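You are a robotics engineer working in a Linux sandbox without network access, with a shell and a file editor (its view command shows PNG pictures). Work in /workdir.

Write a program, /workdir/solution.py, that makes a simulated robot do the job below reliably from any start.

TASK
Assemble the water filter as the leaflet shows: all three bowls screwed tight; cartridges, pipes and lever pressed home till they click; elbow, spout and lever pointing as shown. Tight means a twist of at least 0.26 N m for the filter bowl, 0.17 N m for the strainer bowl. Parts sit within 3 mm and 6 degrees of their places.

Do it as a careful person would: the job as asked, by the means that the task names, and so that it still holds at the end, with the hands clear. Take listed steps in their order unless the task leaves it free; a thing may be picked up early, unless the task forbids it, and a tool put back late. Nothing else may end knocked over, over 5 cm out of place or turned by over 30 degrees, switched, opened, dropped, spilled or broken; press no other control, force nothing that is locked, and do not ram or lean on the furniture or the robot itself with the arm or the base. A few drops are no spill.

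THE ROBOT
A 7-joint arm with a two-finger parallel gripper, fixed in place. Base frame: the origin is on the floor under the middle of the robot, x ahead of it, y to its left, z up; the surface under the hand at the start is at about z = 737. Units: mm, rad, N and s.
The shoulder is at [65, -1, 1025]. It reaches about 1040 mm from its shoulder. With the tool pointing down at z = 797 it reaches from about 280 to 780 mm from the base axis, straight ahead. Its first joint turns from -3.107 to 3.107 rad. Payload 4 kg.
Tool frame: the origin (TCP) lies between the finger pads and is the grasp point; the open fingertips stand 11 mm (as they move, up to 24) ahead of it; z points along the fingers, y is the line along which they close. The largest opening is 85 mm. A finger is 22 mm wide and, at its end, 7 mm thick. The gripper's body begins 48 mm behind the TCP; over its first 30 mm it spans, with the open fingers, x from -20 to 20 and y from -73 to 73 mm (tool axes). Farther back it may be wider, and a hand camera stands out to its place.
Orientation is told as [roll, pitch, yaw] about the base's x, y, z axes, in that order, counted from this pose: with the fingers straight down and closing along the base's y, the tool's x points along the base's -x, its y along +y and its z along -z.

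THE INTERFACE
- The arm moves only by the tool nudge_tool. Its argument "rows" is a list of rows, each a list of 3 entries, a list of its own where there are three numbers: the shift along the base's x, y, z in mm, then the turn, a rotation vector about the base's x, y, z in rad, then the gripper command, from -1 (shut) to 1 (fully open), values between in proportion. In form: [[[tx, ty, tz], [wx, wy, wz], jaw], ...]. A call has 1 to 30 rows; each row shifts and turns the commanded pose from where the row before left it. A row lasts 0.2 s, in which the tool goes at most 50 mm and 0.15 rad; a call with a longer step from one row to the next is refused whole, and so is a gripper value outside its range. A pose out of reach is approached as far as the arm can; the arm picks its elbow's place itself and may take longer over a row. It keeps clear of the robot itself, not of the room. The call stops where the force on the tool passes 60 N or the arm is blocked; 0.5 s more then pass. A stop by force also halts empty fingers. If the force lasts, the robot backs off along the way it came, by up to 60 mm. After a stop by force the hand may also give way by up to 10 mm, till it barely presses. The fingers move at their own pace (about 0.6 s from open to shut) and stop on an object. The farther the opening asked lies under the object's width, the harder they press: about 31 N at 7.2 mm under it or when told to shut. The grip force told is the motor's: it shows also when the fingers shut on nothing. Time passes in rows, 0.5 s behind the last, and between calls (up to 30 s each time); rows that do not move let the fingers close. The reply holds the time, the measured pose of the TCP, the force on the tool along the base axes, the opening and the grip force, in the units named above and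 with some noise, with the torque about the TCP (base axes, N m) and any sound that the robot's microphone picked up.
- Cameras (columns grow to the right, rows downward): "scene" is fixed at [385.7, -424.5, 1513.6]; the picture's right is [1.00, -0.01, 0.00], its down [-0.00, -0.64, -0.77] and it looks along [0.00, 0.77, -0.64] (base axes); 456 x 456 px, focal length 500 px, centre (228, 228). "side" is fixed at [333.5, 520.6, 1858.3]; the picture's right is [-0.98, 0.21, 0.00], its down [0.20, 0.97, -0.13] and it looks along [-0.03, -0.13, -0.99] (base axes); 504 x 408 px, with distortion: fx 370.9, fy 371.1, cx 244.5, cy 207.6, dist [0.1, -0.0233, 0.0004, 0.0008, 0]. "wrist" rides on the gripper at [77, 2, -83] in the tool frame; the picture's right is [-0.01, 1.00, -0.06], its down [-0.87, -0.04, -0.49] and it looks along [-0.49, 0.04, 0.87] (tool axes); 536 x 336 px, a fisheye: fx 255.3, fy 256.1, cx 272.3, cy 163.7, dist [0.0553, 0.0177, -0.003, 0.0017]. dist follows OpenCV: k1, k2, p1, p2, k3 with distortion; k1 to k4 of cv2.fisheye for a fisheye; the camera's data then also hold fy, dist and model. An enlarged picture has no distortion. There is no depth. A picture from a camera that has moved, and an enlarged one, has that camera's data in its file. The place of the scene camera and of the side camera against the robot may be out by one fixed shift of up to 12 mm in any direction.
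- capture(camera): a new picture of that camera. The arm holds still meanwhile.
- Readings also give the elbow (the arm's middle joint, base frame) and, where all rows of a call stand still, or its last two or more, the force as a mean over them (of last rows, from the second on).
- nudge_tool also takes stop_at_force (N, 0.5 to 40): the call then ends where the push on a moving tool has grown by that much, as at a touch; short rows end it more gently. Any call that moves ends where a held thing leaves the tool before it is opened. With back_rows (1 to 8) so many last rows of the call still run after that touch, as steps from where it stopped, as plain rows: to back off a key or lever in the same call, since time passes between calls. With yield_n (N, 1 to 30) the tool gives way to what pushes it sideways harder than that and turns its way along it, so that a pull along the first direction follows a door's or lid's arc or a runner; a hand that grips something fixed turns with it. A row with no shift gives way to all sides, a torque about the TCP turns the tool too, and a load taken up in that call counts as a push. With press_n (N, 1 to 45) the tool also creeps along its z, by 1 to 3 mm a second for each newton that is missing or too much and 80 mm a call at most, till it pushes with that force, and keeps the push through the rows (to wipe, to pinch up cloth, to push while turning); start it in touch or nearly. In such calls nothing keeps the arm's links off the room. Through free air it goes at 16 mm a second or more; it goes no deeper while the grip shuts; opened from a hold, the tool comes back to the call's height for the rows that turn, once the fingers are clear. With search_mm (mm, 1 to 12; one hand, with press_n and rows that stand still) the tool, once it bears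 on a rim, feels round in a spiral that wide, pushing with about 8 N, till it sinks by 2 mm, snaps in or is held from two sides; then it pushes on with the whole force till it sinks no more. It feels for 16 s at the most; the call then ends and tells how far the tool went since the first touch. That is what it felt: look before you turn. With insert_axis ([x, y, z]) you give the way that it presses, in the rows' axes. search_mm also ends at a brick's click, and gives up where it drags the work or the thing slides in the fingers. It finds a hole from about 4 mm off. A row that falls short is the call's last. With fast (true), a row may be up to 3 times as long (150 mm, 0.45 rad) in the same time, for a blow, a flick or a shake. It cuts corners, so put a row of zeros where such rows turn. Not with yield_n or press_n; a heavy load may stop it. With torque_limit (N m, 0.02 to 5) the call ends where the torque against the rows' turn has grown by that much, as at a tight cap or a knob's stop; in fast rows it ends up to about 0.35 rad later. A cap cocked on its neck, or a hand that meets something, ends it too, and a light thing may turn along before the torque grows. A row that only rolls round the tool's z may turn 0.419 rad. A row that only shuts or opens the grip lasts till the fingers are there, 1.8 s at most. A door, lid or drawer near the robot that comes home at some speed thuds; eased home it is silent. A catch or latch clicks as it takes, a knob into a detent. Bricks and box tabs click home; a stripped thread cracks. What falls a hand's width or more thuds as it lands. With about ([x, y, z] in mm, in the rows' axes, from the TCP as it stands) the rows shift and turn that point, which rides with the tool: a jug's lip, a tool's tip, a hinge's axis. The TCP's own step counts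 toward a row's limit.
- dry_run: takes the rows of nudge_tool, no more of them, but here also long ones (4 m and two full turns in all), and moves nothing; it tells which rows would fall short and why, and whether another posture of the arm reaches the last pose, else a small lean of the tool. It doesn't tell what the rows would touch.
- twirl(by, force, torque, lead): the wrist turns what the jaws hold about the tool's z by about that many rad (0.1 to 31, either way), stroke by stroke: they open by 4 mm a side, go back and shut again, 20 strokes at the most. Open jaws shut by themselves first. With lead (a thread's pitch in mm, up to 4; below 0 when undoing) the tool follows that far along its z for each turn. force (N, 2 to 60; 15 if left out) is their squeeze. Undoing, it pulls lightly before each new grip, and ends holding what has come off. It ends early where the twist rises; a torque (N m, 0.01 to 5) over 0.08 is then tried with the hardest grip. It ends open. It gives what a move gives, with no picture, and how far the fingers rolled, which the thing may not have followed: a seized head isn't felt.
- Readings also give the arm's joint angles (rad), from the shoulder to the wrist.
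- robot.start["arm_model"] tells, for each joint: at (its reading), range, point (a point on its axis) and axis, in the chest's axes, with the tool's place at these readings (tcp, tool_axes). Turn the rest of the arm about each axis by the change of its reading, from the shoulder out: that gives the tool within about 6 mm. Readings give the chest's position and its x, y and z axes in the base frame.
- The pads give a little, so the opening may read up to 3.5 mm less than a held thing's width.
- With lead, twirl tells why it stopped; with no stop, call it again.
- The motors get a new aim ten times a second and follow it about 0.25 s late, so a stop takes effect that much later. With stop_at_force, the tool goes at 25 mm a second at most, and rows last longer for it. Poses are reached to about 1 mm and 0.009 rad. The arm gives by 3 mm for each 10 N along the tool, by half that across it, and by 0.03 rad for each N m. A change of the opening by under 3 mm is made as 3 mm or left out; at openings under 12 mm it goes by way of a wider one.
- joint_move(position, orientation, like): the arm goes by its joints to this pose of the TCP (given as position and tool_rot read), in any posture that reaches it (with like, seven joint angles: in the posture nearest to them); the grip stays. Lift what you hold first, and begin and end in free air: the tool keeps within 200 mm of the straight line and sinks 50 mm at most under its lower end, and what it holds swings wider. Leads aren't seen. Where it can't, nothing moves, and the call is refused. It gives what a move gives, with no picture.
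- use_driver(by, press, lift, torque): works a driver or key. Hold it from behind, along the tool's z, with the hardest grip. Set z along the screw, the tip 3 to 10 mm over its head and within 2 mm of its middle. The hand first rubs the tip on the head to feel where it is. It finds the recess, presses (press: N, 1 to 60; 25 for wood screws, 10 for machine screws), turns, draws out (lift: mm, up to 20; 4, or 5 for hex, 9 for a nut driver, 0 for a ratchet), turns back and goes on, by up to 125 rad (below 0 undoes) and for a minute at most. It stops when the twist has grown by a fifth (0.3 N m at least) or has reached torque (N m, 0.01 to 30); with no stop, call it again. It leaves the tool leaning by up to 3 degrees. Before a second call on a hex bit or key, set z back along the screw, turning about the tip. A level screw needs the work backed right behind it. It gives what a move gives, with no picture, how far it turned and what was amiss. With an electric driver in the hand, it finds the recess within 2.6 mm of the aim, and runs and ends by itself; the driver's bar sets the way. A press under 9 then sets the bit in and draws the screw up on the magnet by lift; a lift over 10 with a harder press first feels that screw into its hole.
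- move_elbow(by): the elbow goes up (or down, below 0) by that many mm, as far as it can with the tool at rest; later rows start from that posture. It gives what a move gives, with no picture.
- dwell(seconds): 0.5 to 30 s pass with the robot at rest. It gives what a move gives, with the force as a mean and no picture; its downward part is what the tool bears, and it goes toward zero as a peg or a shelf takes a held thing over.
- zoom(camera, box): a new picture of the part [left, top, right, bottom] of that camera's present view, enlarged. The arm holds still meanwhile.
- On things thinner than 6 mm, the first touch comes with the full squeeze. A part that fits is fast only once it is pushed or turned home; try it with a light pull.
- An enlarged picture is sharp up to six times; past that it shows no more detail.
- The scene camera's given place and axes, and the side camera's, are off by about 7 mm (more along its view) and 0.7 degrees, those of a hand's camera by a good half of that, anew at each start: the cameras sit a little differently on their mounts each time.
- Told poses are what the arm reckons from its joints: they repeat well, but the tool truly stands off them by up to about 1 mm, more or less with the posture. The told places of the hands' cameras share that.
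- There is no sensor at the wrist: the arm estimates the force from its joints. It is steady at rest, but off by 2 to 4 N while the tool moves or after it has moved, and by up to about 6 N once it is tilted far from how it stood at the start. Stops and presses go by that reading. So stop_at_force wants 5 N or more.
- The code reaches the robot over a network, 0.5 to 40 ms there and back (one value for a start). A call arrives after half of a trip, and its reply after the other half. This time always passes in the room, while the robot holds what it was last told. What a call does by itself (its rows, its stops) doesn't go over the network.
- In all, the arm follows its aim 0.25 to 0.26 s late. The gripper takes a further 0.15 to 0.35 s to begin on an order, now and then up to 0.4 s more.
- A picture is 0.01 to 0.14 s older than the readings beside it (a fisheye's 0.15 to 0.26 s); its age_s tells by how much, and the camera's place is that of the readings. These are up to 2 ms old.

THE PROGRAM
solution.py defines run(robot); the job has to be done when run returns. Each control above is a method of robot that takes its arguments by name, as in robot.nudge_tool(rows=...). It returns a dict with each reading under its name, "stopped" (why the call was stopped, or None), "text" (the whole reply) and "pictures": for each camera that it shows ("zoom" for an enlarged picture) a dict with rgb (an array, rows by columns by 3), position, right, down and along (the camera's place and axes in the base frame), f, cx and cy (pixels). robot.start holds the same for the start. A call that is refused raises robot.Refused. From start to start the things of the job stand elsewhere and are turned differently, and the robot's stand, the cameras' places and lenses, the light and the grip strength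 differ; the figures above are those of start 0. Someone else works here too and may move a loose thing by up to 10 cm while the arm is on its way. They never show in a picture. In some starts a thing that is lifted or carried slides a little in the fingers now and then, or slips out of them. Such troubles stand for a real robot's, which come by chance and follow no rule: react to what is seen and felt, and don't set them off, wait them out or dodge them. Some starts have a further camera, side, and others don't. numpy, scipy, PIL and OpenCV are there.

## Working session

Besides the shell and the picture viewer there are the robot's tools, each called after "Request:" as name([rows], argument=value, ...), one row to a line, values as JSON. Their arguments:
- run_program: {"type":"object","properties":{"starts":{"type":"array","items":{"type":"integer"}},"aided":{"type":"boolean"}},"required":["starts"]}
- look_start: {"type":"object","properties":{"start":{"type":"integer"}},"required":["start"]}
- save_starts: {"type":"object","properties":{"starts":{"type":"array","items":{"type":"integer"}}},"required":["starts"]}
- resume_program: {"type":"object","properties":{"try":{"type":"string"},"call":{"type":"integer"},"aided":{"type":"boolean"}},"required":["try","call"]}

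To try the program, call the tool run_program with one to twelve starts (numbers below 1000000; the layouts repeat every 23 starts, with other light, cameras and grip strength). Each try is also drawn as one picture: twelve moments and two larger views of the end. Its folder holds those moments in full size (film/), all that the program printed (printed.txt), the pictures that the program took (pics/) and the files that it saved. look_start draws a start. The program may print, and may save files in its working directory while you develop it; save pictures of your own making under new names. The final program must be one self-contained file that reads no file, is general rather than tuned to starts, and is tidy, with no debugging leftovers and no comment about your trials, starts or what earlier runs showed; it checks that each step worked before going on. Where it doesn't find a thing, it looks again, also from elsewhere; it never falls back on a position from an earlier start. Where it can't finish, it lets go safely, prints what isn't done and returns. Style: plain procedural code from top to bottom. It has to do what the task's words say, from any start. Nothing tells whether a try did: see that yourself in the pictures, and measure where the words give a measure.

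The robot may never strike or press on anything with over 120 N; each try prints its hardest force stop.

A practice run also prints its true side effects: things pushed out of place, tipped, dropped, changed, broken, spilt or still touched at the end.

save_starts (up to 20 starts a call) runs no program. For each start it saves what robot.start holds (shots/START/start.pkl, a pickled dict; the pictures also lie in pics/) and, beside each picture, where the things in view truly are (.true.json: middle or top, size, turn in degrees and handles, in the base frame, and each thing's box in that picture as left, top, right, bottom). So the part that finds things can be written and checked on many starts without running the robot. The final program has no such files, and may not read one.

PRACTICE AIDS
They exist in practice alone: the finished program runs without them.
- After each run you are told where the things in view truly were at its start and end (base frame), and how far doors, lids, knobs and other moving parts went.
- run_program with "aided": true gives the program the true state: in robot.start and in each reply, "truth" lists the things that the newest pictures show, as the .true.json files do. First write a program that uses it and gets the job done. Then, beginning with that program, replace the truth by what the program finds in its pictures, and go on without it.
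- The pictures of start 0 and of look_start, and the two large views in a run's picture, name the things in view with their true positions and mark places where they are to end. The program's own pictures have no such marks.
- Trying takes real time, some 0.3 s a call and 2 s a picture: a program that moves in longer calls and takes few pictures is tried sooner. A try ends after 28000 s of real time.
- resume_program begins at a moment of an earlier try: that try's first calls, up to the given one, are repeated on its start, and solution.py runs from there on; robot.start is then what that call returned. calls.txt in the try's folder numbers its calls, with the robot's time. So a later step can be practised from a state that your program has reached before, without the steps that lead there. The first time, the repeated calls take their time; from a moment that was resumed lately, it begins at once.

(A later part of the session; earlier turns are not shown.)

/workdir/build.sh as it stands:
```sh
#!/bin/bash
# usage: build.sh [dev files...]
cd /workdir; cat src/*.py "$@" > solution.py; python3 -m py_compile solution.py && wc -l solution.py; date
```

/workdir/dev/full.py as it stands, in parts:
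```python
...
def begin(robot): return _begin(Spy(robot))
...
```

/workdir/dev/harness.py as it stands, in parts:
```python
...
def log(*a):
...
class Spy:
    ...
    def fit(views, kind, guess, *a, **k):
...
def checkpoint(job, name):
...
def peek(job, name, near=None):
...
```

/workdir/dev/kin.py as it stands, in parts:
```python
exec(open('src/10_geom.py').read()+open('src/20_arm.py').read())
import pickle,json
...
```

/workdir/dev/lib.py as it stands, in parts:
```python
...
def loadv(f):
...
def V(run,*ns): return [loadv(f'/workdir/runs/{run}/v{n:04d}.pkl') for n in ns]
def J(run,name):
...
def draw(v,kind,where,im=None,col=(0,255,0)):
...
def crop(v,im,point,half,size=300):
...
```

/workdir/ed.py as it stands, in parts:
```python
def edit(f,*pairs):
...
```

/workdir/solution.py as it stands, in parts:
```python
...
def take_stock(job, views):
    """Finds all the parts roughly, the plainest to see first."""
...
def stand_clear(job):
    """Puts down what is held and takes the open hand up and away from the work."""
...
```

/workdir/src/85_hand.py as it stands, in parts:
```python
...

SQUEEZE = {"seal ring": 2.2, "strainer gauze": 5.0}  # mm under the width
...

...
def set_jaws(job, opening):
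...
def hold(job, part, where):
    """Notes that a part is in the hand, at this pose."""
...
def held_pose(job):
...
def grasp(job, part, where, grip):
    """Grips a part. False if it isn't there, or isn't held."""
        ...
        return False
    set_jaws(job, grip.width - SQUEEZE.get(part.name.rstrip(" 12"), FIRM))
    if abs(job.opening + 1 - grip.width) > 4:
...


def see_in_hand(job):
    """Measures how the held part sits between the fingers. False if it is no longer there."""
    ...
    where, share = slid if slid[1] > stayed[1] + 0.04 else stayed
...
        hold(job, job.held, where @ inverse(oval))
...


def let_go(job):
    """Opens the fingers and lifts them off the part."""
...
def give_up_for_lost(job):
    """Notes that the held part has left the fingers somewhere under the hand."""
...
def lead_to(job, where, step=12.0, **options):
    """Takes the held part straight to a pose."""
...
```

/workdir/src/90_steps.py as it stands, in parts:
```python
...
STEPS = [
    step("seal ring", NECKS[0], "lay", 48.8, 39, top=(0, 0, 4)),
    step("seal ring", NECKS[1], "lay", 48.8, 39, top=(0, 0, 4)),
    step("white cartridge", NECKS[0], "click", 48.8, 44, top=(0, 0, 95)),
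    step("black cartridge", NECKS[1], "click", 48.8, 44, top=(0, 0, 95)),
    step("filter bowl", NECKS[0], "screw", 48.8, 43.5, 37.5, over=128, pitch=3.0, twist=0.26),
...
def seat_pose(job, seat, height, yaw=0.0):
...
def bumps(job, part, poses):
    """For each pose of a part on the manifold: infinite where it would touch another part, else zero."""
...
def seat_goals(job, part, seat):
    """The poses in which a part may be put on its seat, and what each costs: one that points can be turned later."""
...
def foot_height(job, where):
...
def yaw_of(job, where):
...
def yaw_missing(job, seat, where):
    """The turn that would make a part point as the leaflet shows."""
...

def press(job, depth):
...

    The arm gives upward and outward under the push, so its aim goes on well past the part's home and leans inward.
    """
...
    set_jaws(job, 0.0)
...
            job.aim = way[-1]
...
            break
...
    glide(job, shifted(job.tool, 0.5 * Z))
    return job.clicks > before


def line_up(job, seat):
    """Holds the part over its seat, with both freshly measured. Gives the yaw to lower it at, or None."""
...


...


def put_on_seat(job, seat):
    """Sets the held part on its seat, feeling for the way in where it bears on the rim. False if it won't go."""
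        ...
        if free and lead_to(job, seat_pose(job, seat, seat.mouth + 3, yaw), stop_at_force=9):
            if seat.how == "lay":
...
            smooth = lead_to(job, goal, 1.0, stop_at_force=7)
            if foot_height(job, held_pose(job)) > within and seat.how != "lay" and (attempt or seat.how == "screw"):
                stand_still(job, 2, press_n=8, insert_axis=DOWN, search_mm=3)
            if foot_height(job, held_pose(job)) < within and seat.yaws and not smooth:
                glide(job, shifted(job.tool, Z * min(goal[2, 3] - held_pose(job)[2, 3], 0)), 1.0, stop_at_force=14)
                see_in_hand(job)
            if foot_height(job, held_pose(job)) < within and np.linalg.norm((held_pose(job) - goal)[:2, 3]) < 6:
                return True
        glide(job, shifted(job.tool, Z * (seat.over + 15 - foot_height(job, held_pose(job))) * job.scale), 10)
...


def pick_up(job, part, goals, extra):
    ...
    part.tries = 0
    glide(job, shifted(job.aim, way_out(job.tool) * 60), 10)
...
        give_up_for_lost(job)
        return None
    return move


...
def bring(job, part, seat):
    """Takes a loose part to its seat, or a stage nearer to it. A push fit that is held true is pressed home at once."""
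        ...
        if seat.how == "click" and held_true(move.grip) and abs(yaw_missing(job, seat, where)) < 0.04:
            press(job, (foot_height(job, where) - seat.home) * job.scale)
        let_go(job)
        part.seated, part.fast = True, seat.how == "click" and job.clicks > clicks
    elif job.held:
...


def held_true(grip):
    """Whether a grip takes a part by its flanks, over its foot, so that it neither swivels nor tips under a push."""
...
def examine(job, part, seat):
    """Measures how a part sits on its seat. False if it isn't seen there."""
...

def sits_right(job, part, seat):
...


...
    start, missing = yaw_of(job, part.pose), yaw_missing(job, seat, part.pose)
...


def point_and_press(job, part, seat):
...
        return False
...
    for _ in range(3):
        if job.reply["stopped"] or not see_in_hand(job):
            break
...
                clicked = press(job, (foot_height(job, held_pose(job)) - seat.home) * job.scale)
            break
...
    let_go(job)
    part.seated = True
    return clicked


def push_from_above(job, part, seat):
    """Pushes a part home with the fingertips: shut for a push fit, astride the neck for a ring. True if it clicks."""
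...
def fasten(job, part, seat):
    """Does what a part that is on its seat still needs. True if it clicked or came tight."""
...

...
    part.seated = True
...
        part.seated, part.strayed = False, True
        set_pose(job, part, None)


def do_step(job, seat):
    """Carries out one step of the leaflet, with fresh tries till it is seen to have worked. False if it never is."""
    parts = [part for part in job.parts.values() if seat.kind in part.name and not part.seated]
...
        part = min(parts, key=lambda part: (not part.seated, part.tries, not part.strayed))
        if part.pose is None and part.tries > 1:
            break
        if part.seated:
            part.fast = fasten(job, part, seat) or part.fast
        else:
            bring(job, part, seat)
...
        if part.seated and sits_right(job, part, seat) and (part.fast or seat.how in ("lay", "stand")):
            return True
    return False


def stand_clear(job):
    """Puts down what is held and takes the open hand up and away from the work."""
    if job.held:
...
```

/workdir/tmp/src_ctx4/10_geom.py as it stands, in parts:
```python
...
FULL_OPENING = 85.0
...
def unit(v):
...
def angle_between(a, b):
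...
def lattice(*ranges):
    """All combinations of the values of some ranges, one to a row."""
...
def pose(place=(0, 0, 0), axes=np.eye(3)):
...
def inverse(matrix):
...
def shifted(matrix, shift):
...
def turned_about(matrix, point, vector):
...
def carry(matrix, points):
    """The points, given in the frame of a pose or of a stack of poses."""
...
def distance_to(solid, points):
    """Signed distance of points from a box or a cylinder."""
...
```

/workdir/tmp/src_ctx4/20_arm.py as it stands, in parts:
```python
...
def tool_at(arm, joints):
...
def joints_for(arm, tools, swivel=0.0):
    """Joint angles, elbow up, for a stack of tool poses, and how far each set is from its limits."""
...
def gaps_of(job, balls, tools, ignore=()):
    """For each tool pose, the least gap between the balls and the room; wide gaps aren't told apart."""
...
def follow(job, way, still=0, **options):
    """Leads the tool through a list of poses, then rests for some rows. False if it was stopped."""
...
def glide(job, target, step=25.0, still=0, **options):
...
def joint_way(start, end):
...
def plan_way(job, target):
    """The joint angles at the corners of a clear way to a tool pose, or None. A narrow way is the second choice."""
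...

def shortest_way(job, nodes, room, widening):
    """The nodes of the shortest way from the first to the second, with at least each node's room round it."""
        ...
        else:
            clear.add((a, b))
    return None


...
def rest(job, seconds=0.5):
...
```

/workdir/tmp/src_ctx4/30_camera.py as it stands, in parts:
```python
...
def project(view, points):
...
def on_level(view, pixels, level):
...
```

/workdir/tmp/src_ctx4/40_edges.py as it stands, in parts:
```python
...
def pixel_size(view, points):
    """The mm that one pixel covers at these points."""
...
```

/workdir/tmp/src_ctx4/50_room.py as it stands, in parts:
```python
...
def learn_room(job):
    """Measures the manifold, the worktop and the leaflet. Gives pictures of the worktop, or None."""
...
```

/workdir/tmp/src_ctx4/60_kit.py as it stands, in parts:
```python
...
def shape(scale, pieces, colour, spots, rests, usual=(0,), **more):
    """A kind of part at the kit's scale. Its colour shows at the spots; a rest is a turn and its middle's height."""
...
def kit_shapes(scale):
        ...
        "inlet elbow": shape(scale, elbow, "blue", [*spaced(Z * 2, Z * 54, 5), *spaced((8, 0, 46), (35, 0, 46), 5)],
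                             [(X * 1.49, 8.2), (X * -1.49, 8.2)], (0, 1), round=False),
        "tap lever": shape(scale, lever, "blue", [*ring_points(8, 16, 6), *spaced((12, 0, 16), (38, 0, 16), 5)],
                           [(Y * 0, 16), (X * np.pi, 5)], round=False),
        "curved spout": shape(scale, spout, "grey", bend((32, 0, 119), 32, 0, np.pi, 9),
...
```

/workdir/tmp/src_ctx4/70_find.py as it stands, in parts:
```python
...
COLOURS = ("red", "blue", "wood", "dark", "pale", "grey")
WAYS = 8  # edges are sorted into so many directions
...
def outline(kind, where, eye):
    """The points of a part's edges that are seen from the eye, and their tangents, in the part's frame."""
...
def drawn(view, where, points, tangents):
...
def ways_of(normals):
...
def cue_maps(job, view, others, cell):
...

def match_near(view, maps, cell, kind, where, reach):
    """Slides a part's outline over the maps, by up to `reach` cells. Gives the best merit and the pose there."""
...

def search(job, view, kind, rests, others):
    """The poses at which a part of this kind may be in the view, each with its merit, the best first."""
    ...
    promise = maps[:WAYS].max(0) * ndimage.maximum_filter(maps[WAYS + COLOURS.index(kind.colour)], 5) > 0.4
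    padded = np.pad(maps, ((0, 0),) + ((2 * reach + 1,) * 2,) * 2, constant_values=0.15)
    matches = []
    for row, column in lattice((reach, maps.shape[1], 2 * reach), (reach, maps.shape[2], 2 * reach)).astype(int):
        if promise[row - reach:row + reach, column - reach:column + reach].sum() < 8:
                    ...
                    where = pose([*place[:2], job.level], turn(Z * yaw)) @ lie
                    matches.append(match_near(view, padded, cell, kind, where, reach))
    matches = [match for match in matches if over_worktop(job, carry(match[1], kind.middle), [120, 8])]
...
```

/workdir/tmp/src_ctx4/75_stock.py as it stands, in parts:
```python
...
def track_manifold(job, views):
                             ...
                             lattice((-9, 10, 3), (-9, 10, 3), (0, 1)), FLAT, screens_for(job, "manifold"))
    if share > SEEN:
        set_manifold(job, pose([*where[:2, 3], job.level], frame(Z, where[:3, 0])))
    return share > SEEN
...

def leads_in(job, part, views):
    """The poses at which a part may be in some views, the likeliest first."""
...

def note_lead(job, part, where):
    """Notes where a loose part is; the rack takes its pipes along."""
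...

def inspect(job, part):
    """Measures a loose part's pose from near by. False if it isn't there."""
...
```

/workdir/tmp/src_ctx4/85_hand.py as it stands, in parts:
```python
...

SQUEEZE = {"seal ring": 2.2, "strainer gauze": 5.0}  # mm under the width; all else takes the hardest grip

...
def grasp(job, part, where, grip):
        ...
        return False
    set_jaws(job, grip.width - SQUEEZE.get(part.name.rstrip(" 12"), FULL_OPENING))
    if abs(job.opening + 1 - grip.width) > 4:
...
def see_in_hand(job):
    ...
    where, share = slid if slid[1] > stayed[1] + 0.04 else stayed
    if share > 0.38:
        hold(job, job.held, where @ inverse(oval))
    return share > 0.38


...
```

```bash
cd /workdir && cp -r src tmp/src_ctx4 && cat ed.py && cat > tmp/e.py <<'E'
exec(open('ed.py').read())
edit('src/90_steps.py',
(('def press(job, depth):','def line_up'), '''def press(job, depth):
    """Pushes firmly down on what should go that deep, and once more a little harder if need be. True if it clicks.

    The arm gives upward and outward under the push, so its aim goes on well past the part's home and leans inward.
    """
    before, inward, unloaded = job.clicks, -unit(job.tool[:3, 3] * [1, 1, 0]), job.force[2]
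    set_jaws(job, 0.0)
    for free, force in ((depth - 2, 40), (0, 50)):
        way = [shifted(job.aim, inward * 0.22 * max(far - free, 0) - Z * far) for far in np.linspace(0, free + 31, 29)]
        if follow(job, way[1:], stop_at_force=float(np.clip(force + unloaded - job.force[2], 5, 40))):
            job.aim = way[-1]
        if job.clicks > before:
            break
        job.force = np.array(job.robot.dwell(seconds=1.0)["wrist_force"])
    glide(job, shifted(job.tool, 0.5 * Z))
    return job.clicks > before


'''),
('''def put_on_seat(job, seat):''','''def ease_over(job, seat, yaw):
    """Works a ring, which the grip makes oval, over the neck's rim: first the side by one finger, then the other."""
    way = [shifted(seat_pose(job, seat, seat.mouth + height, yaw), job.tool[:3, 1] * aside) @ inverse(job.within)
           for aside, height in ((1.5, 1), (1.5, -2), (-1.5, -2), (-1.5, -4.5), (0, -4.5))]
    follow(job, np.repeat(way, 3, 0))


def put_on_seat(job, seat):'''),
('''            smooth = lead_to(job, goal, 1.0, stop_at_force=7)
''','''            if seat.how == "lay":
                ease_over(job, seat, yaw)
            smooth = lead_to(job, goal, 1.0, stop_at_force=7)
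'''),
(('def sits_right','def push_from_above'), '''def sits_right(job, part, seat):
    """Whether a part is seen in its place. A thin ring's two faces look alike, so its height counts for less."""
    off = (part.pose - seat_pose(job, seat, seat.home))[:3, 3] * [1, 1, 0.5 if seat.how == "lay" else 1]
    upright = angle_between(part.pose[:3, 2], Z) < 0.08
    return np.linalg.norm(off) < 2.6 and upright and abs(yaw_missing(job, seat, part.pose)) < 0.1


def plan_turn(job, part, seat):
    """A grip of a part on its seat, and the poses by which it turns toward where it should point; or None."""
    grips, plans = grips_of(job, part), []
    start, missing = yaw_of(job, part.pose), yaw_missing(job, seat, part.pose)
    for angle in (missing, missing - np.sign(missing) * 2 * np.pi):
        turns = np.linspace(0, angle, int(abs(angle) / 0.12) + 2)
        way = [part.pose] + [seat_pose(job, seat, seat.rest_at, start + yaw) for yaw in turns]
        costs = np.maximum.accumulate(grip_costs(job, part, grips, way))[2:] + (0.02 + bumps(job, part, way[2:])).sum()
        costs += 2 * np.add.outer(np.abs(angle - turns[1:]) + (turns[1:] != angle), [not held_true(grip) for grip in grips])
        end, grip = np.unravel_index(costs.argmin(), costs.shape)
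        plans.append(Record(cost=costs.min(), grip=grips[grip], way=np.array(way[1:end + 3])))
    return min((plan for plan in plans if np.isfinite(plan.cost)), key=lambda plan: plan.cost, default=None)


def point_and_press(job, part, seat):
    """Turns a part that stands loose on its seat, and presses it home once it points as it should. True if it clicks."""
    plan, clicked = plan_turn(job, part, seat), False
    if plan is None or not grasp(job, part, part.pose, plan.grip):
        return False
    follow(job, plan.way @ inverse(job.within), torque_limit=0.6)
    for _ in range(3):
        if job.reply["stopped"] or not see_in_hand(job):
            break
        missing = yaw_missing(job, seat, held_pose(job))
        if not 0.025 < abs(missing) < 0.2:
            if abs(missing) < 0.2 and held_true(plan.grip):
                clicked = press(job, (foot_height(job, held_pose(job)) - seat.home) * job.scale)
            break
        glide(job, turned_about(job.aim, plan.way[-1, :3, 3], Z * missing), torque_limit=0.6)
    let_go(job)
    part.seated = True
    return clicked


'''),
('''stop_at_force=14)
        else:
            clicked = press''','''stop_at_force=14)
            set_jaws(job, opening + 16)
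        else:
            clicked = press'''),
(('def do_step','def stand_clear'), '''def check_seat(job, part, seat):
    """Looks whether a part that was left on its seat, or lost over it, is there."""
    lost = part.pose is None
    if lost:
        set_pose(job, part, seat_pose(job, seat, seat.rest_at, *seat.yaws[:1]))
    part.seated = True
    if not (examine(job, part, seat) or examine(job, part, seat)):
        part.seated, part.strayed = False, True
        set_pose(job, part, None)


def do_step(job, seat):
    """Carries out one step of the leaflet, with fresh tries till it is seen to have worked. False if it never is."""
    parts = [part for part in job.parts.values() if seat.kind in part.name and not part.seated]
    for _ in range(14):
        part = min(parts, key=lambda part: (not part.seated, part.tries, not part.strayed))
        if part.pose is None and part.tries > 1:
            break
        if part.seated:
            part.fast = fasten(job, part, seat) or part.fast
        else:
            bring(job, part, seat)
        lost = part.pose is None and part.last is not None
        if part.seated or lost and np.linalg.norm((part.last - seat_pose(job, seat, 0)[:3, 3])[:2]) < 25:
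            check_seat(job, part, seat)
        if part.seated and sits_right(job, part, seat) and (part.fast or seat.how in ("lay", "stand")):
            return True
    return False


'''),
('''    lost = part.pose is None
    if lost:
''','''    if part.pose is None:
'''),
('''    glide(job, shifted(job.aim, way_out(job.tool) * 60), 10)
    return move
''','''    glide(job, shifted(job.aim, way_out(job.tool) * 60), 10)
    if "ring" in part.name and not see_in_hand(job):
        give_up_for_lost(job)
        return None
    return move
'''))
edit('src/85_hand.py',
('# mm under the width; all else takes the hardest grip','# mm under the width\nFIRM = 9.0  # the same for rigid parts'),
('rstrip(" 12"), FULL_OPENING))','rstrip(" 12"), FIRM))'),
('''    if share > 0.38:
        hold(job, job.held, where @ inverse(oval))
    return share > 0.38
''','''    if share > 0.5:
        hold(job, job.held, where @ inverse(oval))
    return share > 0.6 or "ring" not in job.held.name
'''))
E
python tmp/e.py; grep -h 'see_in_hand' runs/018*/log.txt | grep fit | awk 'NR%2==0' | sed -E 's/.*q=([0-9.]+).*/\1/' | sort | head -30 | tr '\n' ' '; grep -A3 -h "stop_at_force': 40" runs/018_start9/log.txt | head -12 | cut -c1-260; grep -h dwell runs/018_start9/log.txt | head -2; cat src/10_geom.py | grep -E '^def |^[A-Z]'
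```

```text
def edit(f,*pairs):
    s=open(f).read()
    for a,b in pairs:
        if isinstance(a,tuple):
            i=s.index(a[0]); j=s.index(a[1],i+1) if a[1] else len(s); s=s[:i]+b+s[j:]
        else:
            assert a in s,a; s=s.replace(a,b)
    open(f,'w').write(s)
0.22 0.25 0.38 0.39 0.42 0.43 0.43 0.45 0.46 0.46 0.46 0.48 0.58 0.65 0.65 0.66 0.67 0.67 0.67 0.69 0.69 0.70 0.71 0.71 0.71 0.72 0.73 0.73 0.73 0.74    #155 nudge n=28 {'stop_at_force': 40} t=315 p=[478.5, 230.3, 818.6] F=[4.1, 3.3, 35.9] M=[-0.43, -0.01, -0.08] w=31.4 g=36.3 q3=0.03 q7=-2.51 ['heard: snap'] (21.0s)
   #156 nudge n=1  t=316 p=[478.5, 230.4, 818.3] F=[0.2, 1.3, 2.1] M=[0.02, 0.04, -0.14] w=31.4 g=37.4 q3=0.03 q7=-2.51  (2.9s)
> press  True @156
   #157 nudge n=3  t=318 p=[478.3, 231.0, 818.0] F=[-0.07, 1.28, 1.37] M=[0.18, 0.0, -0.11] w=54.8 g=0.1 q3=0.03 q7=-2.51  (2.7s)
--
   #217 nudge n=28 {'stop_at_force': 40} t=442 p=[553.3, 158.7, 847.1] F=[1.4, 1.9, 36.2] M=[0.47, 0.27, -0.36] w=30.7 g=36.7 q3=-0.03 q7=-0.66 ['heard: snap'] (23.7s)
   #218 nudge n=1  t=443 p=[553.5, 158.6, 847.1] F=[-1.5, 1.6, 2.2] M=[0.03, 0.05, -0.22] w=30.7 g=36.9 q3=-0.03 q7=-0.66  (3.9s)
> press  True @218
   #219 nudge n=3  t=445 p=[553.5, 158.5, 847.1] F=[-2.06, -0.38, -0.63] M=[0.06, -0.03, -0.28] w=53.5 g=0.1 q3=-0.03 q7=-0.66  (6.2s)
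--
   #563 nudge n=28 {'stop_at_force': 40} t=1150 p=[476.4, 145.9, 830.7] F=[0.4, -0.1, 26.6] M=[-0.15, 0.03, 0.1] w=11.2 g=36.9 q3=-0.01 q7=-1.02 ['heard: snap'] (22.1s)
   #564 nudge n=1  t=1151 p=[476.4, 145.9, 830.7] F=[0.8, 0.6, -0.7] M=[-0.15, 0.06, 0.07] w=11.2 g=36.2 q3=-0.01 q7=-1.02  (3.3s)
   #1 dwell n=0 {'seconds': 0.5} t=1 p=[422.6, 180.8, 1060.4] F=[0.02, -0.04, -0.08] M=[0.0, -0.01, 0.0] w=85.1 g=0.0 q3=-0.60 q7=2.52  (0.6s)
   #4 dwell n=0 {'seconds': 0.5} t=10 p=[400.1, 148.1, 1114.6] F=[0.36, 1.13, -0.81] M=[-0.16, 0.2, -0.03] w=85.1 g=0.0 q3=-0.25 q7=0.37  (0.8s)
Units are mm, rad and N. A pose is a 4 x 4 matrix. Sizes of the kit are given for
X, Y, Z = np.eye(3)
FINGERS_DOWN = np.diag([-1.0, 1.0, -1.0])
FULL_OPENING = 85.0
ROOM = 22.0  # the gap that the hand keeps on its way
def unit(v):
def turn(vector):
def turn_vector(matrix):
def heading(angle):
def bearing(v):
def wrap(angle):
def angle_between(a, b):
def lattice(*ranges):
def pose(place=(0, 0, 0), axes=np.eye(3)):
def frame(z, x):
def inverse(matrix):
def shifted(matrix, shift):
def turned_about(matrix, point, vector):
def spins(where, count):
def carry(matrix, points):
def difference(start, end):
def straight_way(start, end, step=40.0, turn_step=0.13):
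def box(where, low, high):
def cylinder(start, end, radius):
def distance_to(solid, points):
def blocked(solids, eye, points, swell=0.0):
```

```bash
cd /workdir && grep -h "stop_at_force': 40" runs/018*/log.txt | sed -E 's/.* F=\[[^,]*,[^,]*, ([-0-9.]*)\].* g=([0-9]*)\S* q3=\S+ q7=\S+ (.*)\(.*/\1 g\2 \3/; s/heard: snap/S/; s/stopped in row ([0-9]+).*/X\1/' | tr -d "[]',\"" | tr '\n' '|'; echo; grep -h -A1 "stop_at_force': 40.*stopped" runs/018*/log.txt | head -2 | cut -c1-420
```

```text
0.2 g58 S X26|2.4 g58 S X27|-0.2 g58 S X23|-0.5 g58 S X22|3.1 g85 S X23|3.3 g87 S X21|2.0 g89 S X24|0.0 g90 S X24|0.0 g90 S X23|0.5 g89 S X21|1.8 g38 S X25|2.8 g37 S X25|32.7 g37 S |33.1 g37 S |2.5 g37 S X23|35.6 g37 S |0.3 g68 S X24|-1.1 g67 S X26|1.1 g68 S X22|1.6 g36 S X23|-0.1 g37 S X22|37.4 g37 S |38.2 g37 S |1.6 g37 S X28|-7.6 g37 S X23|2.7 g90 S X25|3.1 g91 S X26|2.6 g90 S X22|1.9 g91 S stops so far: 1 the hardest at 65 N X22|1.5 g90 S stops so far: 1 the hardest at 65 N X24|1.3 g90 S stops so far: 1 the hardest at 65 N X28|-0.1 g83 S X25|-0.2 g88 S X25|0.1 g87 S X22|0.5 g88 S X21|0.5 g87 S X24|0.0 g87 S X28|35.9 g36 S |36.2 g36 S |26.6 g36 S |28.2 g37 S |37.2 g36  |35.0 g37  |37.5 g36 S |27.1 g36 S |
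   #156 nudge n=28 {'stop_at_force': 40} t=330 p=[512.8, 272.4, 847.7] F=[-1.3, -0.6, 0.2] M=[-0.11, -0.31, 0.15] w=32.6 g=58.4 q3=0.02 q7=0.50 ['heard: snap', "stopped in row 26: the force on the tool changed by as much as was asked; the commanded pose now lies on the row's line, as far along as the tool got"] (19.4s)
   #157 nudge n=1  t=331 p=[513.2, 272.3, 847.8] F=[-1.3, -0.6, -0.5] M=[-0.08, -0.54, 0.21] w=32.6 g=58.8 q3=0.02 q7=0.50  (3.0s)
```

```bash
cd /workdir && cat > tmp/e.py <<'E'
exec(open('ed.py').read())
edit('src/90_steps.py',
(('def press(job, depth):','def line_up'), '''def press(job, depth):
    """Pushes down on what should go that deep, harder and harder up to 50 N. True if it clicks.

    The arm gives upward and outward under the push, so its aim goes on well past the part's home and leans inward.
    """
    set_jaws(job, 0.0)
    start, before, inward, unloaded = job.aim, job.clicks, -unit(job.tool[:3, 3] * [1, 1, 0]), job.force[2]
    ends = max(depth, 0) + np.array([15, 25, 35, 45])
    for first, last in zip([0, *ends], ends):
        way = [shifted(start, inward * 0.22 * max(far - depth + 2, 0) - Z * far) for far in np.arange(first, last, 1.25)]
        if not follow(job, way, stop_at_force=float(np.clip(50 + unloaded - job.force[2], 5, 40))):
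            break
        job.aim = way[-1]
        if job.clicks > before or start[2, 3] - job.tool[2, 3] > depth + 9:
            break
    glide(job, shifted(job.tool, 0.5 * Z))
    return job.clicks > before


'''),
('''            press(job, (foot_height(job, where) - seat.home) * job.scale)
''','''            press(job, (foot_height(job, where) - seat.home) * job.scale)
            part.tries += 1
'''))
edit('src/70_find.py',
(('def match_near','def search'),'''def merits_round(view, maps, cell, kind, where, reach):
    """How well a part's outline and colour suit the maps when slid by up to `reach` cells; the maps are padded for that."""
    pixels, normals = drawn(view, where, *outline(kind, where, view.pose[:3, 3]))
    windows = np.lib.stride_tricks.sliding_window_view(maps, (2 * reach + 1,) * 2, (1, 2))

    def mean_at(layers, pixels):
        cells = np.clip(np.round(pixels / cell).astype(int) + reach + 1, 0, np.array(windows.shape[2:0:-1]) - 1)
        return windows[layers, cells[:, 1], cells[:, 0]].mean(0)

    every = len(pixels) // 70 + 1
    colour = mean_at(WAYS + COLOURS.index(kind.colour), project(view, carry(where, kind.spots)))
    return mean_at(ways_of(normals[::every]), pixels[::every]) * (0.15 + 0.85 * colour)


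def padded(maps, reach):
    return np.pad(maps, ((0, 0),) + ((2 * reach + 1,) * 2,) * 2, constant_values=0.15)


def match_near(view, maps, cell, kind, where, reach):
    """Slides a part's outline over the maps. Gives the best merit and the pose there."""
    merit, middle = merits_round(view, maps, cell, kind, where, reach), carry(where, kind.middle)
    best = np.array(np.unravel_index(merit.argmax(), merit.shape))[::-1] - reach
    return merit.max(), shifted(where, on_level(view, project(view, middle) + best * cell, middle[2]) - middle)


def fit_any_way(job, views, part):
    """As fit_pose, for a part that lies near its last place but may be turned any way, as on top of something."""
    kind, others = part.kind, screens_for(job, part.name)
    poses = [pose(part.last, axes) @ pose(-kind.middle) for axes in Rotation.random(900, 0).as_matrix()]
    for grain, reach, kept, spread in ((kind.size / 12, 11, 30, 0.2), (kind.size / 20, 5, 12, 0.08), (1.3, 4, 6, 0.0)):
        shifts = lattice(*[(-reach, reach + 1)] * 3) * grain
        merit = np.zeros((len(poses), len(shifts)), np.float32)
        for view in views:
            cell = grain / pixel_size(view, part.last)
            maps = padded(cue_maps(job, view, (), cell), 2 * reach)
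            cells = np.round((project(view, part.last + shifts) - project(view, part.last)) / cell).astype(int)
            column, row = np.clip(cells + 2 * reach, 0, 4 * reach).T
            merit += [merits_round(view, maps, cell, kind, where, 2 * reach)[row, column] for where in poses]
        poses = np.array([shifted(where, shifts[k]) for where, k in zip(poses, merit.argmax(1))])
        sunk = np.maximum(-gaps_of(job, kind.balls, poses, (part.name,)) / grain - 1, 0)
        best = poses[np.argsort(0.05 * sunk - merit.max(1))[:kept]]
        poses = [turned_about(where, carry(where, kind.middle), vector)
                 for where in best for vector in job.chance.normal(0, spread, (16, 3))]
    return max((fit_pose(views, kind, where, (3, 3, 3, 0.1, 0.1, 0.1), others) for where in best), key=lambda fit: fit[1])


'''),
('''    padded = np.pad(maps, ((0, 0),) + ((2 * reach + 1,) * 2,) * 2, constant_values=0.15)
    matches = []
''','''    wider, matches = padded(maps, reach), []
'''),('match_near(view, padded, cell','match_near(view, wider, cell'))
E
python tmp/e.py; cat > dev/t_any.py <<'E'
exec(open('/workdir/dev/lib.py').read())
def fits(run):
    f=open(f'/workdir/runs/{run}/fits.pkl','rb'); out=[]
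    while True:
        try: out.append(pickle.load(f))
        except EOFError: return out
run='018_start28'; job=J(run,'9'); part=job.parts['inlet elbow']; ims=[]
for who,ns,g,w,q in fits(run):
    if who=='inspect' and ns[0]>590:
        vs=V(run,*ns); set_pose(job,part,g); t=time.time(); w2,q2=fit_any_way(job,vs,part)
        print(ns,'%.2f -> %.2f'%(q,q2),carry(w2,part.kind.middle)-Z*job.level,'up in part',w2[2,:3].round(3),'%.1fs'%(time.time()-t),job.scale)
        ims+=[crop(vs[0],draw(vs[0],part.kind,w2),part.last,60,200)]
Image.fromarray(np.hstack(ims)).save('/workdir/tmp/a.png')
E
OMP_NUM_THREADS=1 python dev/t_any.py
```

```text
[599, 602] 0.73 -> 0.77 [ 679.48 -133.25    7.32] up in part [-0.08 -1.    0.04] 2.5s 1.0145787510162092
[638, 641] 0.32 -> 0.75 [496.69 -41.53  20.43] up in part [-0.18  0.03 -0.98] 2.4s 1.0145787510162092
[644, 647] 0.32 -> 0.76 [496.87 -41.71  20.29] up in part [-0.18  0.03 -0.98] 2.4s 1.0145787510162092
[669, 672] 0.40 -> 0.75 [496.63 -41.66  20.38] up in part [-0.19  0.04 -0.98] 2.4s 1.0145787510162092
[681, 684] 0.40 -> 0.75 [496.79 -41.55  20.11] up in part [-0.18  0.04 -0.98] 2.4s 1.0145787510162092
[703, 706] 0.33 -> 0.75 [496.68 -41.6   20.24] up in part [-0.18  0.04 -0.98] 2.4s 1.0145787510162092
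[728, 731] 0.39 -> 0.75 [496.61 -41.75  20.22] up in part [-0.18  0.04 -0.98] 2.3s 1.0145787510162092
```

View /workdir/tmp/a.png

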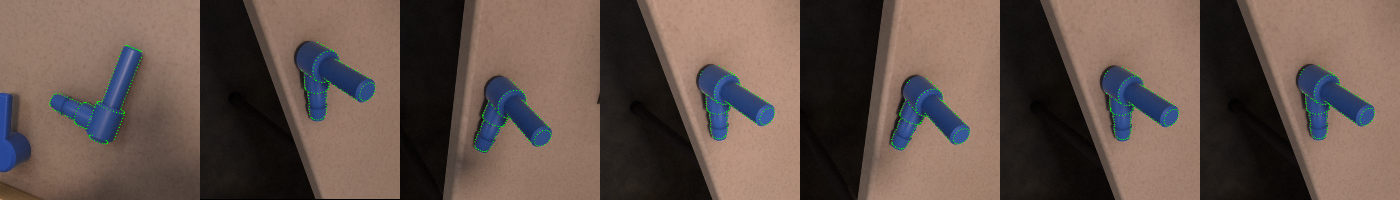

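```bash
cd /workdir && cat > tmp/e.py <<'E'
exec(open('ed.py').read())
edit('src/60_kit.py',
('[(X * 1.49, 8.2), (X * -1.49, 8.2)], (0, 1)','[(X * 1.49, 8.2), (X * -1.49, 8.2), (Y * 2.96, 20)], (0, 1)'),
('''[(Y * 0, 16), (X * np.pi, 5)], round=False),''','''[(Y * 0, 16), (X * np.pi, 5), ((1.57, 0.16, -0.16), 9.5), ((-1.57, 0.16, 0.16), 9.5)],
                           round=False),'''))
edit('src/75_stock.py',
(('def leads_in','def note_lead'),'''def taken(job, part, where):
    """Whether something else is known to stand where a part would be."""
    spots = carry(where, part.kind.spots)
    return (np.min([distance_to(solid, spots) for solid in screens_for(job, part.name)], 0) < 0).mean() > 0.3


def leads_in(job, part, views):
    """The poses at which a part may be in some views, the likeliest first. A stray one may lie on top of something."""
    kind = part.kind
    rests = kind.rests if part.strayed else [kind.rests[k] for k in kind.usual]
    others = job.screens + job.solids["manifold"] if part.name == "pipe rack" else screens_for(job, part.name)
    found = [lead for view in views for lead in search(job, view, kind, rests, others)]
    for view in views if part.strayed else []:
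        found += [(0.9 * merit, where) for merit, where in search(job, view, kind, [shifted(lie, 30 * Z) for lie in rests], job.screens)
                  if gaps_of(job, kind.balls, where[None], (part.name,))[0] < 10 and not taken(job, part, where)]
    leads = []
    for merit, where in sorted(found, key=lambda lead: -lead[0]):
        if merit > 0.36 and all(np.linalg.norm(carry(where, kind.middle) - carry(lead, kind.middle)) > 20 for lead in leads):
            leads.append(where)
    return leads


'''),
(('def inspect','    if share > SEEN:\n        note_lead'),'''def fit_near(job, views, part, where):
    """As fit_pose, for a loose part whose pose is roughly known, perhaps end for end."""
    kind, guesses = part.kind, [where]
    if part.name == "pipe rack" or kind.round and abs(where[2, 2]) < 0.9:
        guesses.append(turned_about(where, carry(where, kind.middle), np.pi * where[:3, 0 if kind.round else 2]))
    return max((fit_among(views, kind, swivelled(kind, guess, (0, -0.1, 0.1, -0.2, 0.2)), lattice((-9, 10, 3), (-9, 10, 3), (0, 1)),
                          (10, 10, 1, 0.03, 0.03, 0.3), screens_for(job, part.name)) for guess in guesses), key=lambda fit: fit[1])


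def inspect(job, part):
    """Measures a loose part's pose from near by. False if it isn't there."""
    views = close_views(job, part)
    if not views:
        return False
    where, share = fit_near(job, views, part, part.pose)
    if part.strayed and share < 0.8:
        odd = fit_near(job, views, part, fit_any_way(job, views, part)[0])
        if odd[1] > max(share + 0.05, 0.56) and not taken(job, part, odd[0]):
            where, share = odd
'''))
edit('src/20_arm.py',
('''def shortest_way(''','''def exposure(job, joints):
    """What it costs that a way carries the load high up, or near to the worktop's front edge or beyond it."""
    if not job.held:
        return 0.0
    _, back, height = carry(inverse(job.worktop) @ tool_at(job.arm, joints), [job.load[:, :3].mean(0)])[:, 0].T
    return (0.12 * np.clip(1 - (back - job.extent[0][1]) / (70 + height / 2), 0, 2) + height / 12000).sum()


def shortest_way('''),
('''            clear.add((a, b))
''','''            clear.add((a, b))
            cost[a, b] += exposure(job, way)
'''))
E
python tmp/e.py; cat > dev/t_carry.py <<'E'
exec(open('/workdir/dev/lib.py').read())
import matplotlib; matplotlib.use('Agg')
E
python -c "import matplotlib" 2>&1 | tail -1; cat > dev/t_carry.py <<'E'
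exec(open('/workdir/dev/lib.py').read())
runs=['018_start%d'%s for s in (4,8,9,23,24,30,28,11)]
cache='/workdir/tmp/carry.pkl'
if not os.path.exists(cache):
    C=[]
    for run in runs:
        for k in range(12):
            if not os.path.exists(f'/workdir/runs/{run}/c_{k}.pkl'): break
            job=J(run,str(k)); seat=STEPS[k]; part=[p for p in job.parts.values() if seat.kind in p.name and not p.seated][0]
            if part.pose is None: continue
            m=plan_moves(job,part,*seat_goals(job,part,seat))
            if m: C.append((run,k,part.name,m[0].start,m[0].goal,m[0].grip.hold,m[0].grip.width,m[0].final))
    pickle.dump(C,open(cache,'wb'))
C=pickle.load(open(cache,'rb')); real=exposure; rows=[]
for mode in (0,1):
    exposure=real if mode else lambda job,j:0.0
    ims={r:np.zeros((200,370,3),'u1') for r in runs}; st=[]; t=time.time()
    for run,k,name,start,goal,hd,width,final in C:
        job=J(run,str(k)); seat=STEPS[k]; part=job.parts[name]; job.opening=width
        job.tool=start@hd; hold(job,part,start); job.tool=shifted(job.tool,way_out(job.tool)*60); job.joints=joints_for(job.arm,job.tool[None])[0][0]
        way=plan_way(job,shifted(goal@hd,Z*((seat.over-seat.rest_at)*job.scale+24 if final else 25)))
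        if way is None: print('none',run,k); continue
        q=np.vstack([joint_way(a,b) for a,b in zip([job.joints,*way],way)])
        p=carry(inverse(job.worktop)@tool_at(job.arm,q),[job.load[:,:3].mean(0)])[:,0]; ins=p[:,1]-job.extent[0][1]
        st.append(((ins<0).mean(),(ins<50).mean(),(ins<100).mean(),p[:,2].mean(),p[:,2].max(),len(q),len(way)))
        px=lambda p:(int((p[0]-job.extent[0][0]+60)/3),int(160-(p[1]-job.extent[0][1])/3)); im=ims[run]
        cv2.rectangle(im,px(job.extent[0]),px(job.extent[1]),(120,120,120)); cv2.polylines(im,[np.array([px(carry(inverse(job.worktop)@job.manifold,[160*x,66*y,0])) for x,y in((1,1),(-1,1),(-1,-1),(1,-1))])],True,(120,120,120))
        for a,b in zip(p,p[1:]): cv2.line(im,px(a),px(b),(int(min(a[2],400)*.63),int(255-min(a[2],400)*.63),60))
    print(mode,'over, <50, <100, mean h, max h, pts, legs',np.mean(st,0),'%.0fs'%(time.time()-t)); rows.append(np.vstack([np.hstack([ims[r] for r in runs[i:i+4]]) for i in (0,4)]))
Image.fromarray(np.vstack(rows)).save('/workdir/tmp/a.png')
E
OMP_NUM_THREADS=1 timeout 570 python dev/t_carry.py
```

```text
ModuleNotFoundError: No module named 'matplotlib'
```

View /workdir/tmp/a.png

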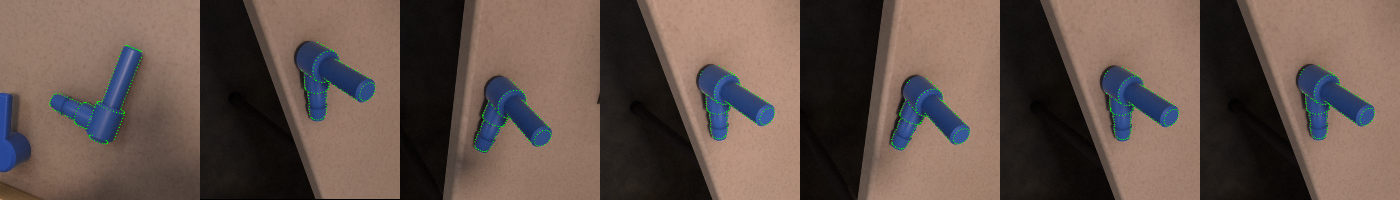

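```bash
cd /workdir && ls -la tmp/carry.pkl; uptime
(OMP_NUM_THREADS=1 python -u dev/t_carry.py > tmp/carry.log 2>&1 &) ; sleep 420; cat tmp/carry.log; ls -la tmp/carry.pkl
```

```text
-rw-r--r-- 1 agent agent 51853 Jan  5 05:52 tmp/carry.pkl
 05:55:46 up  6:31,  0 users,  load average: 0.92, 0.86, 0.53
0 over, <50, <100, mean h, max h, pts, legs [  0.01   0.05   0.2  154.14 207.83  56.54   2.32] 65s
1 over, <50, <100, mean h, max h, pts, legs [  0.     0.02   0.13 151.16 201.01  58.61   2.5 ] 252s
-rw-r--r-- 1 agent agent 51853 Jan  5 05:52 tmp/carry.pkl
```

View /workdir/tmp/a.png

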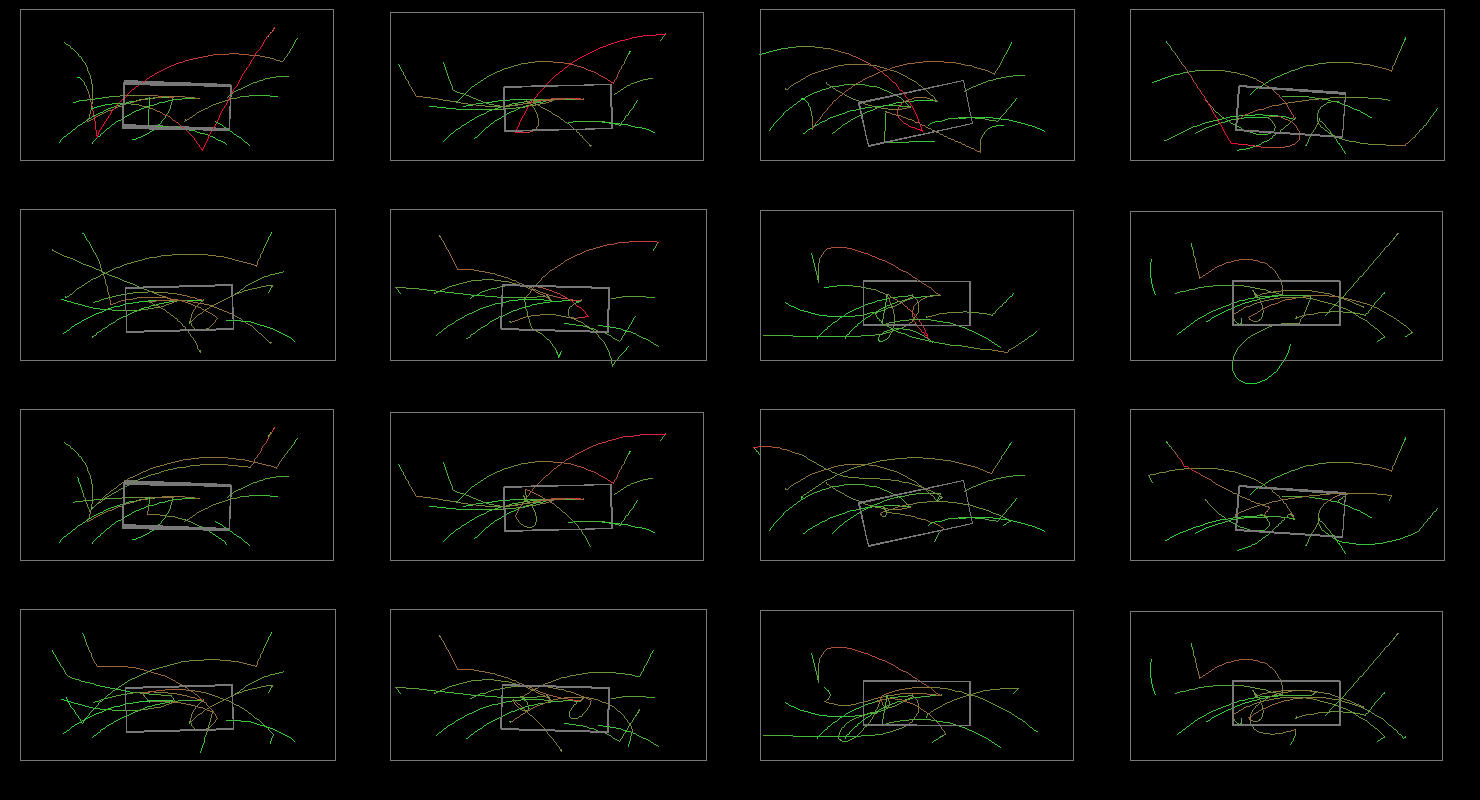

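```bash
cd /workdir && grep -A12 '^def set_leaflet' src/50_room.py; cat > tmp/e.py <<'E'
exec(open('ed.py').read())
edit('src/20_arm.py',
(('def exposure','def shortest_way'),'''def exposure(job, joints):
    """What it costs that a way carries the load high up, over the leaflet, or along the worktop's front edge."""
    if not job.held:
        return 0.0
    load = carry(tool_at(job.arm, joints), [job.load[:, :3].mean(0)])[:, 0]
    _, back, height = carry(inverse(job.worktop), load).T
    brink = np.clip(1 - (back - job.extent[0][1]) / (70 + height / 2), 0, 2)
    leaflet = np.min([distance_to(solid, load - np.outer(height, Z)) for solid in job.screens], 0) < 30
    return (0.12 * brink + 0.06 * leaflet + height / 12000).sum()


'''))
E
python tmp/e.py; cat > dev/drops.py <<'E'
_swing, _ease = swing_to, ease_over
_R = np.random.default_rng(int(time.time() * 1000) % 100000); _DROPPED = set()
def swing_to(job, joints):
    far = np.linalg.norm((tool_at(job.arm, joints[None])[0] - job.tool)[:2, 3])
    if job.held and job.held.name not in _DROPPED and _R.random() < far / 250:
        _DROPPED.add(job.held.name)
        _swing(job, job.joints + (joints - job.joints) * _R.uniform(.1, .9))
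        p = carry(held_pose(job), job.held.kind.middle); jaw = job.jaw
        log('DROP', job.held.name, 'at', (carry(inverse(job.manifold), p) / job.scale).round(0), 'from edge %.0f' % (carry(inverse(job.worktop), p)[1] - job.extent[0][1]))
        set_jaws(job, job.opening + 12); set_jaws(job, (jaw + 1) * FULL_OPENING / 2); rest(job, 3); peek(job, job.held.name)
        return False
    return _swing(job, joints)
def ease_over(job, seat, yaw):
    e = _R.choice([-1.0, 1.0]); m = job.manifold; log('OFFSET', e)
    job.manifold = shifted(m, job.tool[:3, 1] * e * 0.8); _ease(job, seat, yaw); job.manifold = m
def run(robot):
    job = begin(robot); take_stock(job, learn_room(job))
    for seat in STEPS:
        do_step(job, seat)
    checkpoint(job, 'end'); stand_clear(job)
E
./build.sh dev/harness.py dev/full.py dev/drops.py && python -c "import ast;ast.parse(open('solution.py').read())" && cat > dev/t_lever.py <<'E'
exec(open('/workdir/dev/lib.py').read())
job=J('018_start11','10'); part=job.parts['tap lever']; seat=STEPS[10]
for y in (-163,-90,-89,20):
  w=seat_pose(job,seat,40.5,np.radians(y))
  for _ in range(3):
    set_pose(job,part,w); t=time.time(); p=plan_turn(job,part,seat)
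    if p is None: print(y,None); break
    w=p.way[-1]; print(y,np.degrees(yaw_of(job,w)).round(),p.cost.round(1),held_true(p.grip),len(p.way),'%.0fs'%(time.time()-t))
    if abs(yaw_missing(job,seat,w))<.01: break
job=J('018_start28','9'); part=job.parts['inlet elbow']; part.strayed=True; set_pose(job,part,None)
vs=[v for v in (loadv(f) for f in sorted(glob.glob('/workdir/runs/018_start28/v06[123]*.pkl'))) if 'overview' in v.tag or 'locate' in v.tag]
for v in vs[:7]:
    t=time.time(); print(v.n,v.tag,[carry(l,part.kind.middle).round() for l in leads_in(job,part,[v])],'%.0fs'%(time.time()-t))
E
OMP_NUM_THREADS=1 timeout 500 python dev/t_lever.py
```

```text
def set_leaflet(job, face, width, spare):
    job.solids["leaflet"] = [box(face, [-0.505 * width - spare, -20, -0.7 * width],
                                 [0.505 * width + spare, 0.73 * width + spare, spare])]
    job.screens = [box(face, [-0.505 * width, 0, -3], [0.505 * width, 0.73 * width, 0]),
                   box(pose(face[:3, 3], frame(Z, face[:3, 0])), [-0.505 * width, 0, 0], [0.505 * width, 0.46 * width, 3])]


def face_worktop(job):
    """Takes the worktop to lie round the manifold, till it is measured."""
    away = np.sign(job.manifold[:3, 1] @ job.manifold[:3, 3])
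    job.worktop = pose(job.manifold[:3, 3], frame(Z, job.manifold[:3, 0] * away))
    job.extent = np.array([[-470.0, -170.0], [470.0, 280.0]])

2193 solution.py
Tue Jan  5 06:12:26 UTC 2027
-163 -90.0 3.0 False 12 19s
-90 -90.0 0.2 True 2 2s
-89 -90.0 0.2 True 2 19s
20 -90.0 0.7 True 17 18s
617 locate/call/look_at [array([497., -41., 767.])] 2s
620 locate/call/look_at [array([496., -41., 767.])] 2s
623 overview/call/look_at [] 1s
626 overview/call/look_at [] 1s
629 overview/call/look_at [array([497., -41., 767.])] 2s
632 overview/call/look_at [array([496., -42., 767.]), array([ 740., -143.,  797.])] 2s
635 overview/call/look_at [array([ 754., -127.,  797.])] 1s
```

```bash
cd /workdir && cat > tmp/e.py <<'E'
exec(open('ed.py').read())
edit('src/90_steps.py',
('''        costs = np.maximum.accumulate(grip_costs(job, part, grips, way))[2:] + (0.02 + bumps(job, part, way[2:])).sum()
''','''        if bumps(job, part, way[2:]).any():
            continue
        costs = np.maximum.accumulate(grip_costs(job, part, grips, way))[2:] + abs(angle) / 6
'''))
E
python tmp/e.py; ./build.sh dev/harness.py dev/full.py dev/drops.py
```

```text
2195 solution.py
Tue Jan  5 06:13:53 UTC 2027
```

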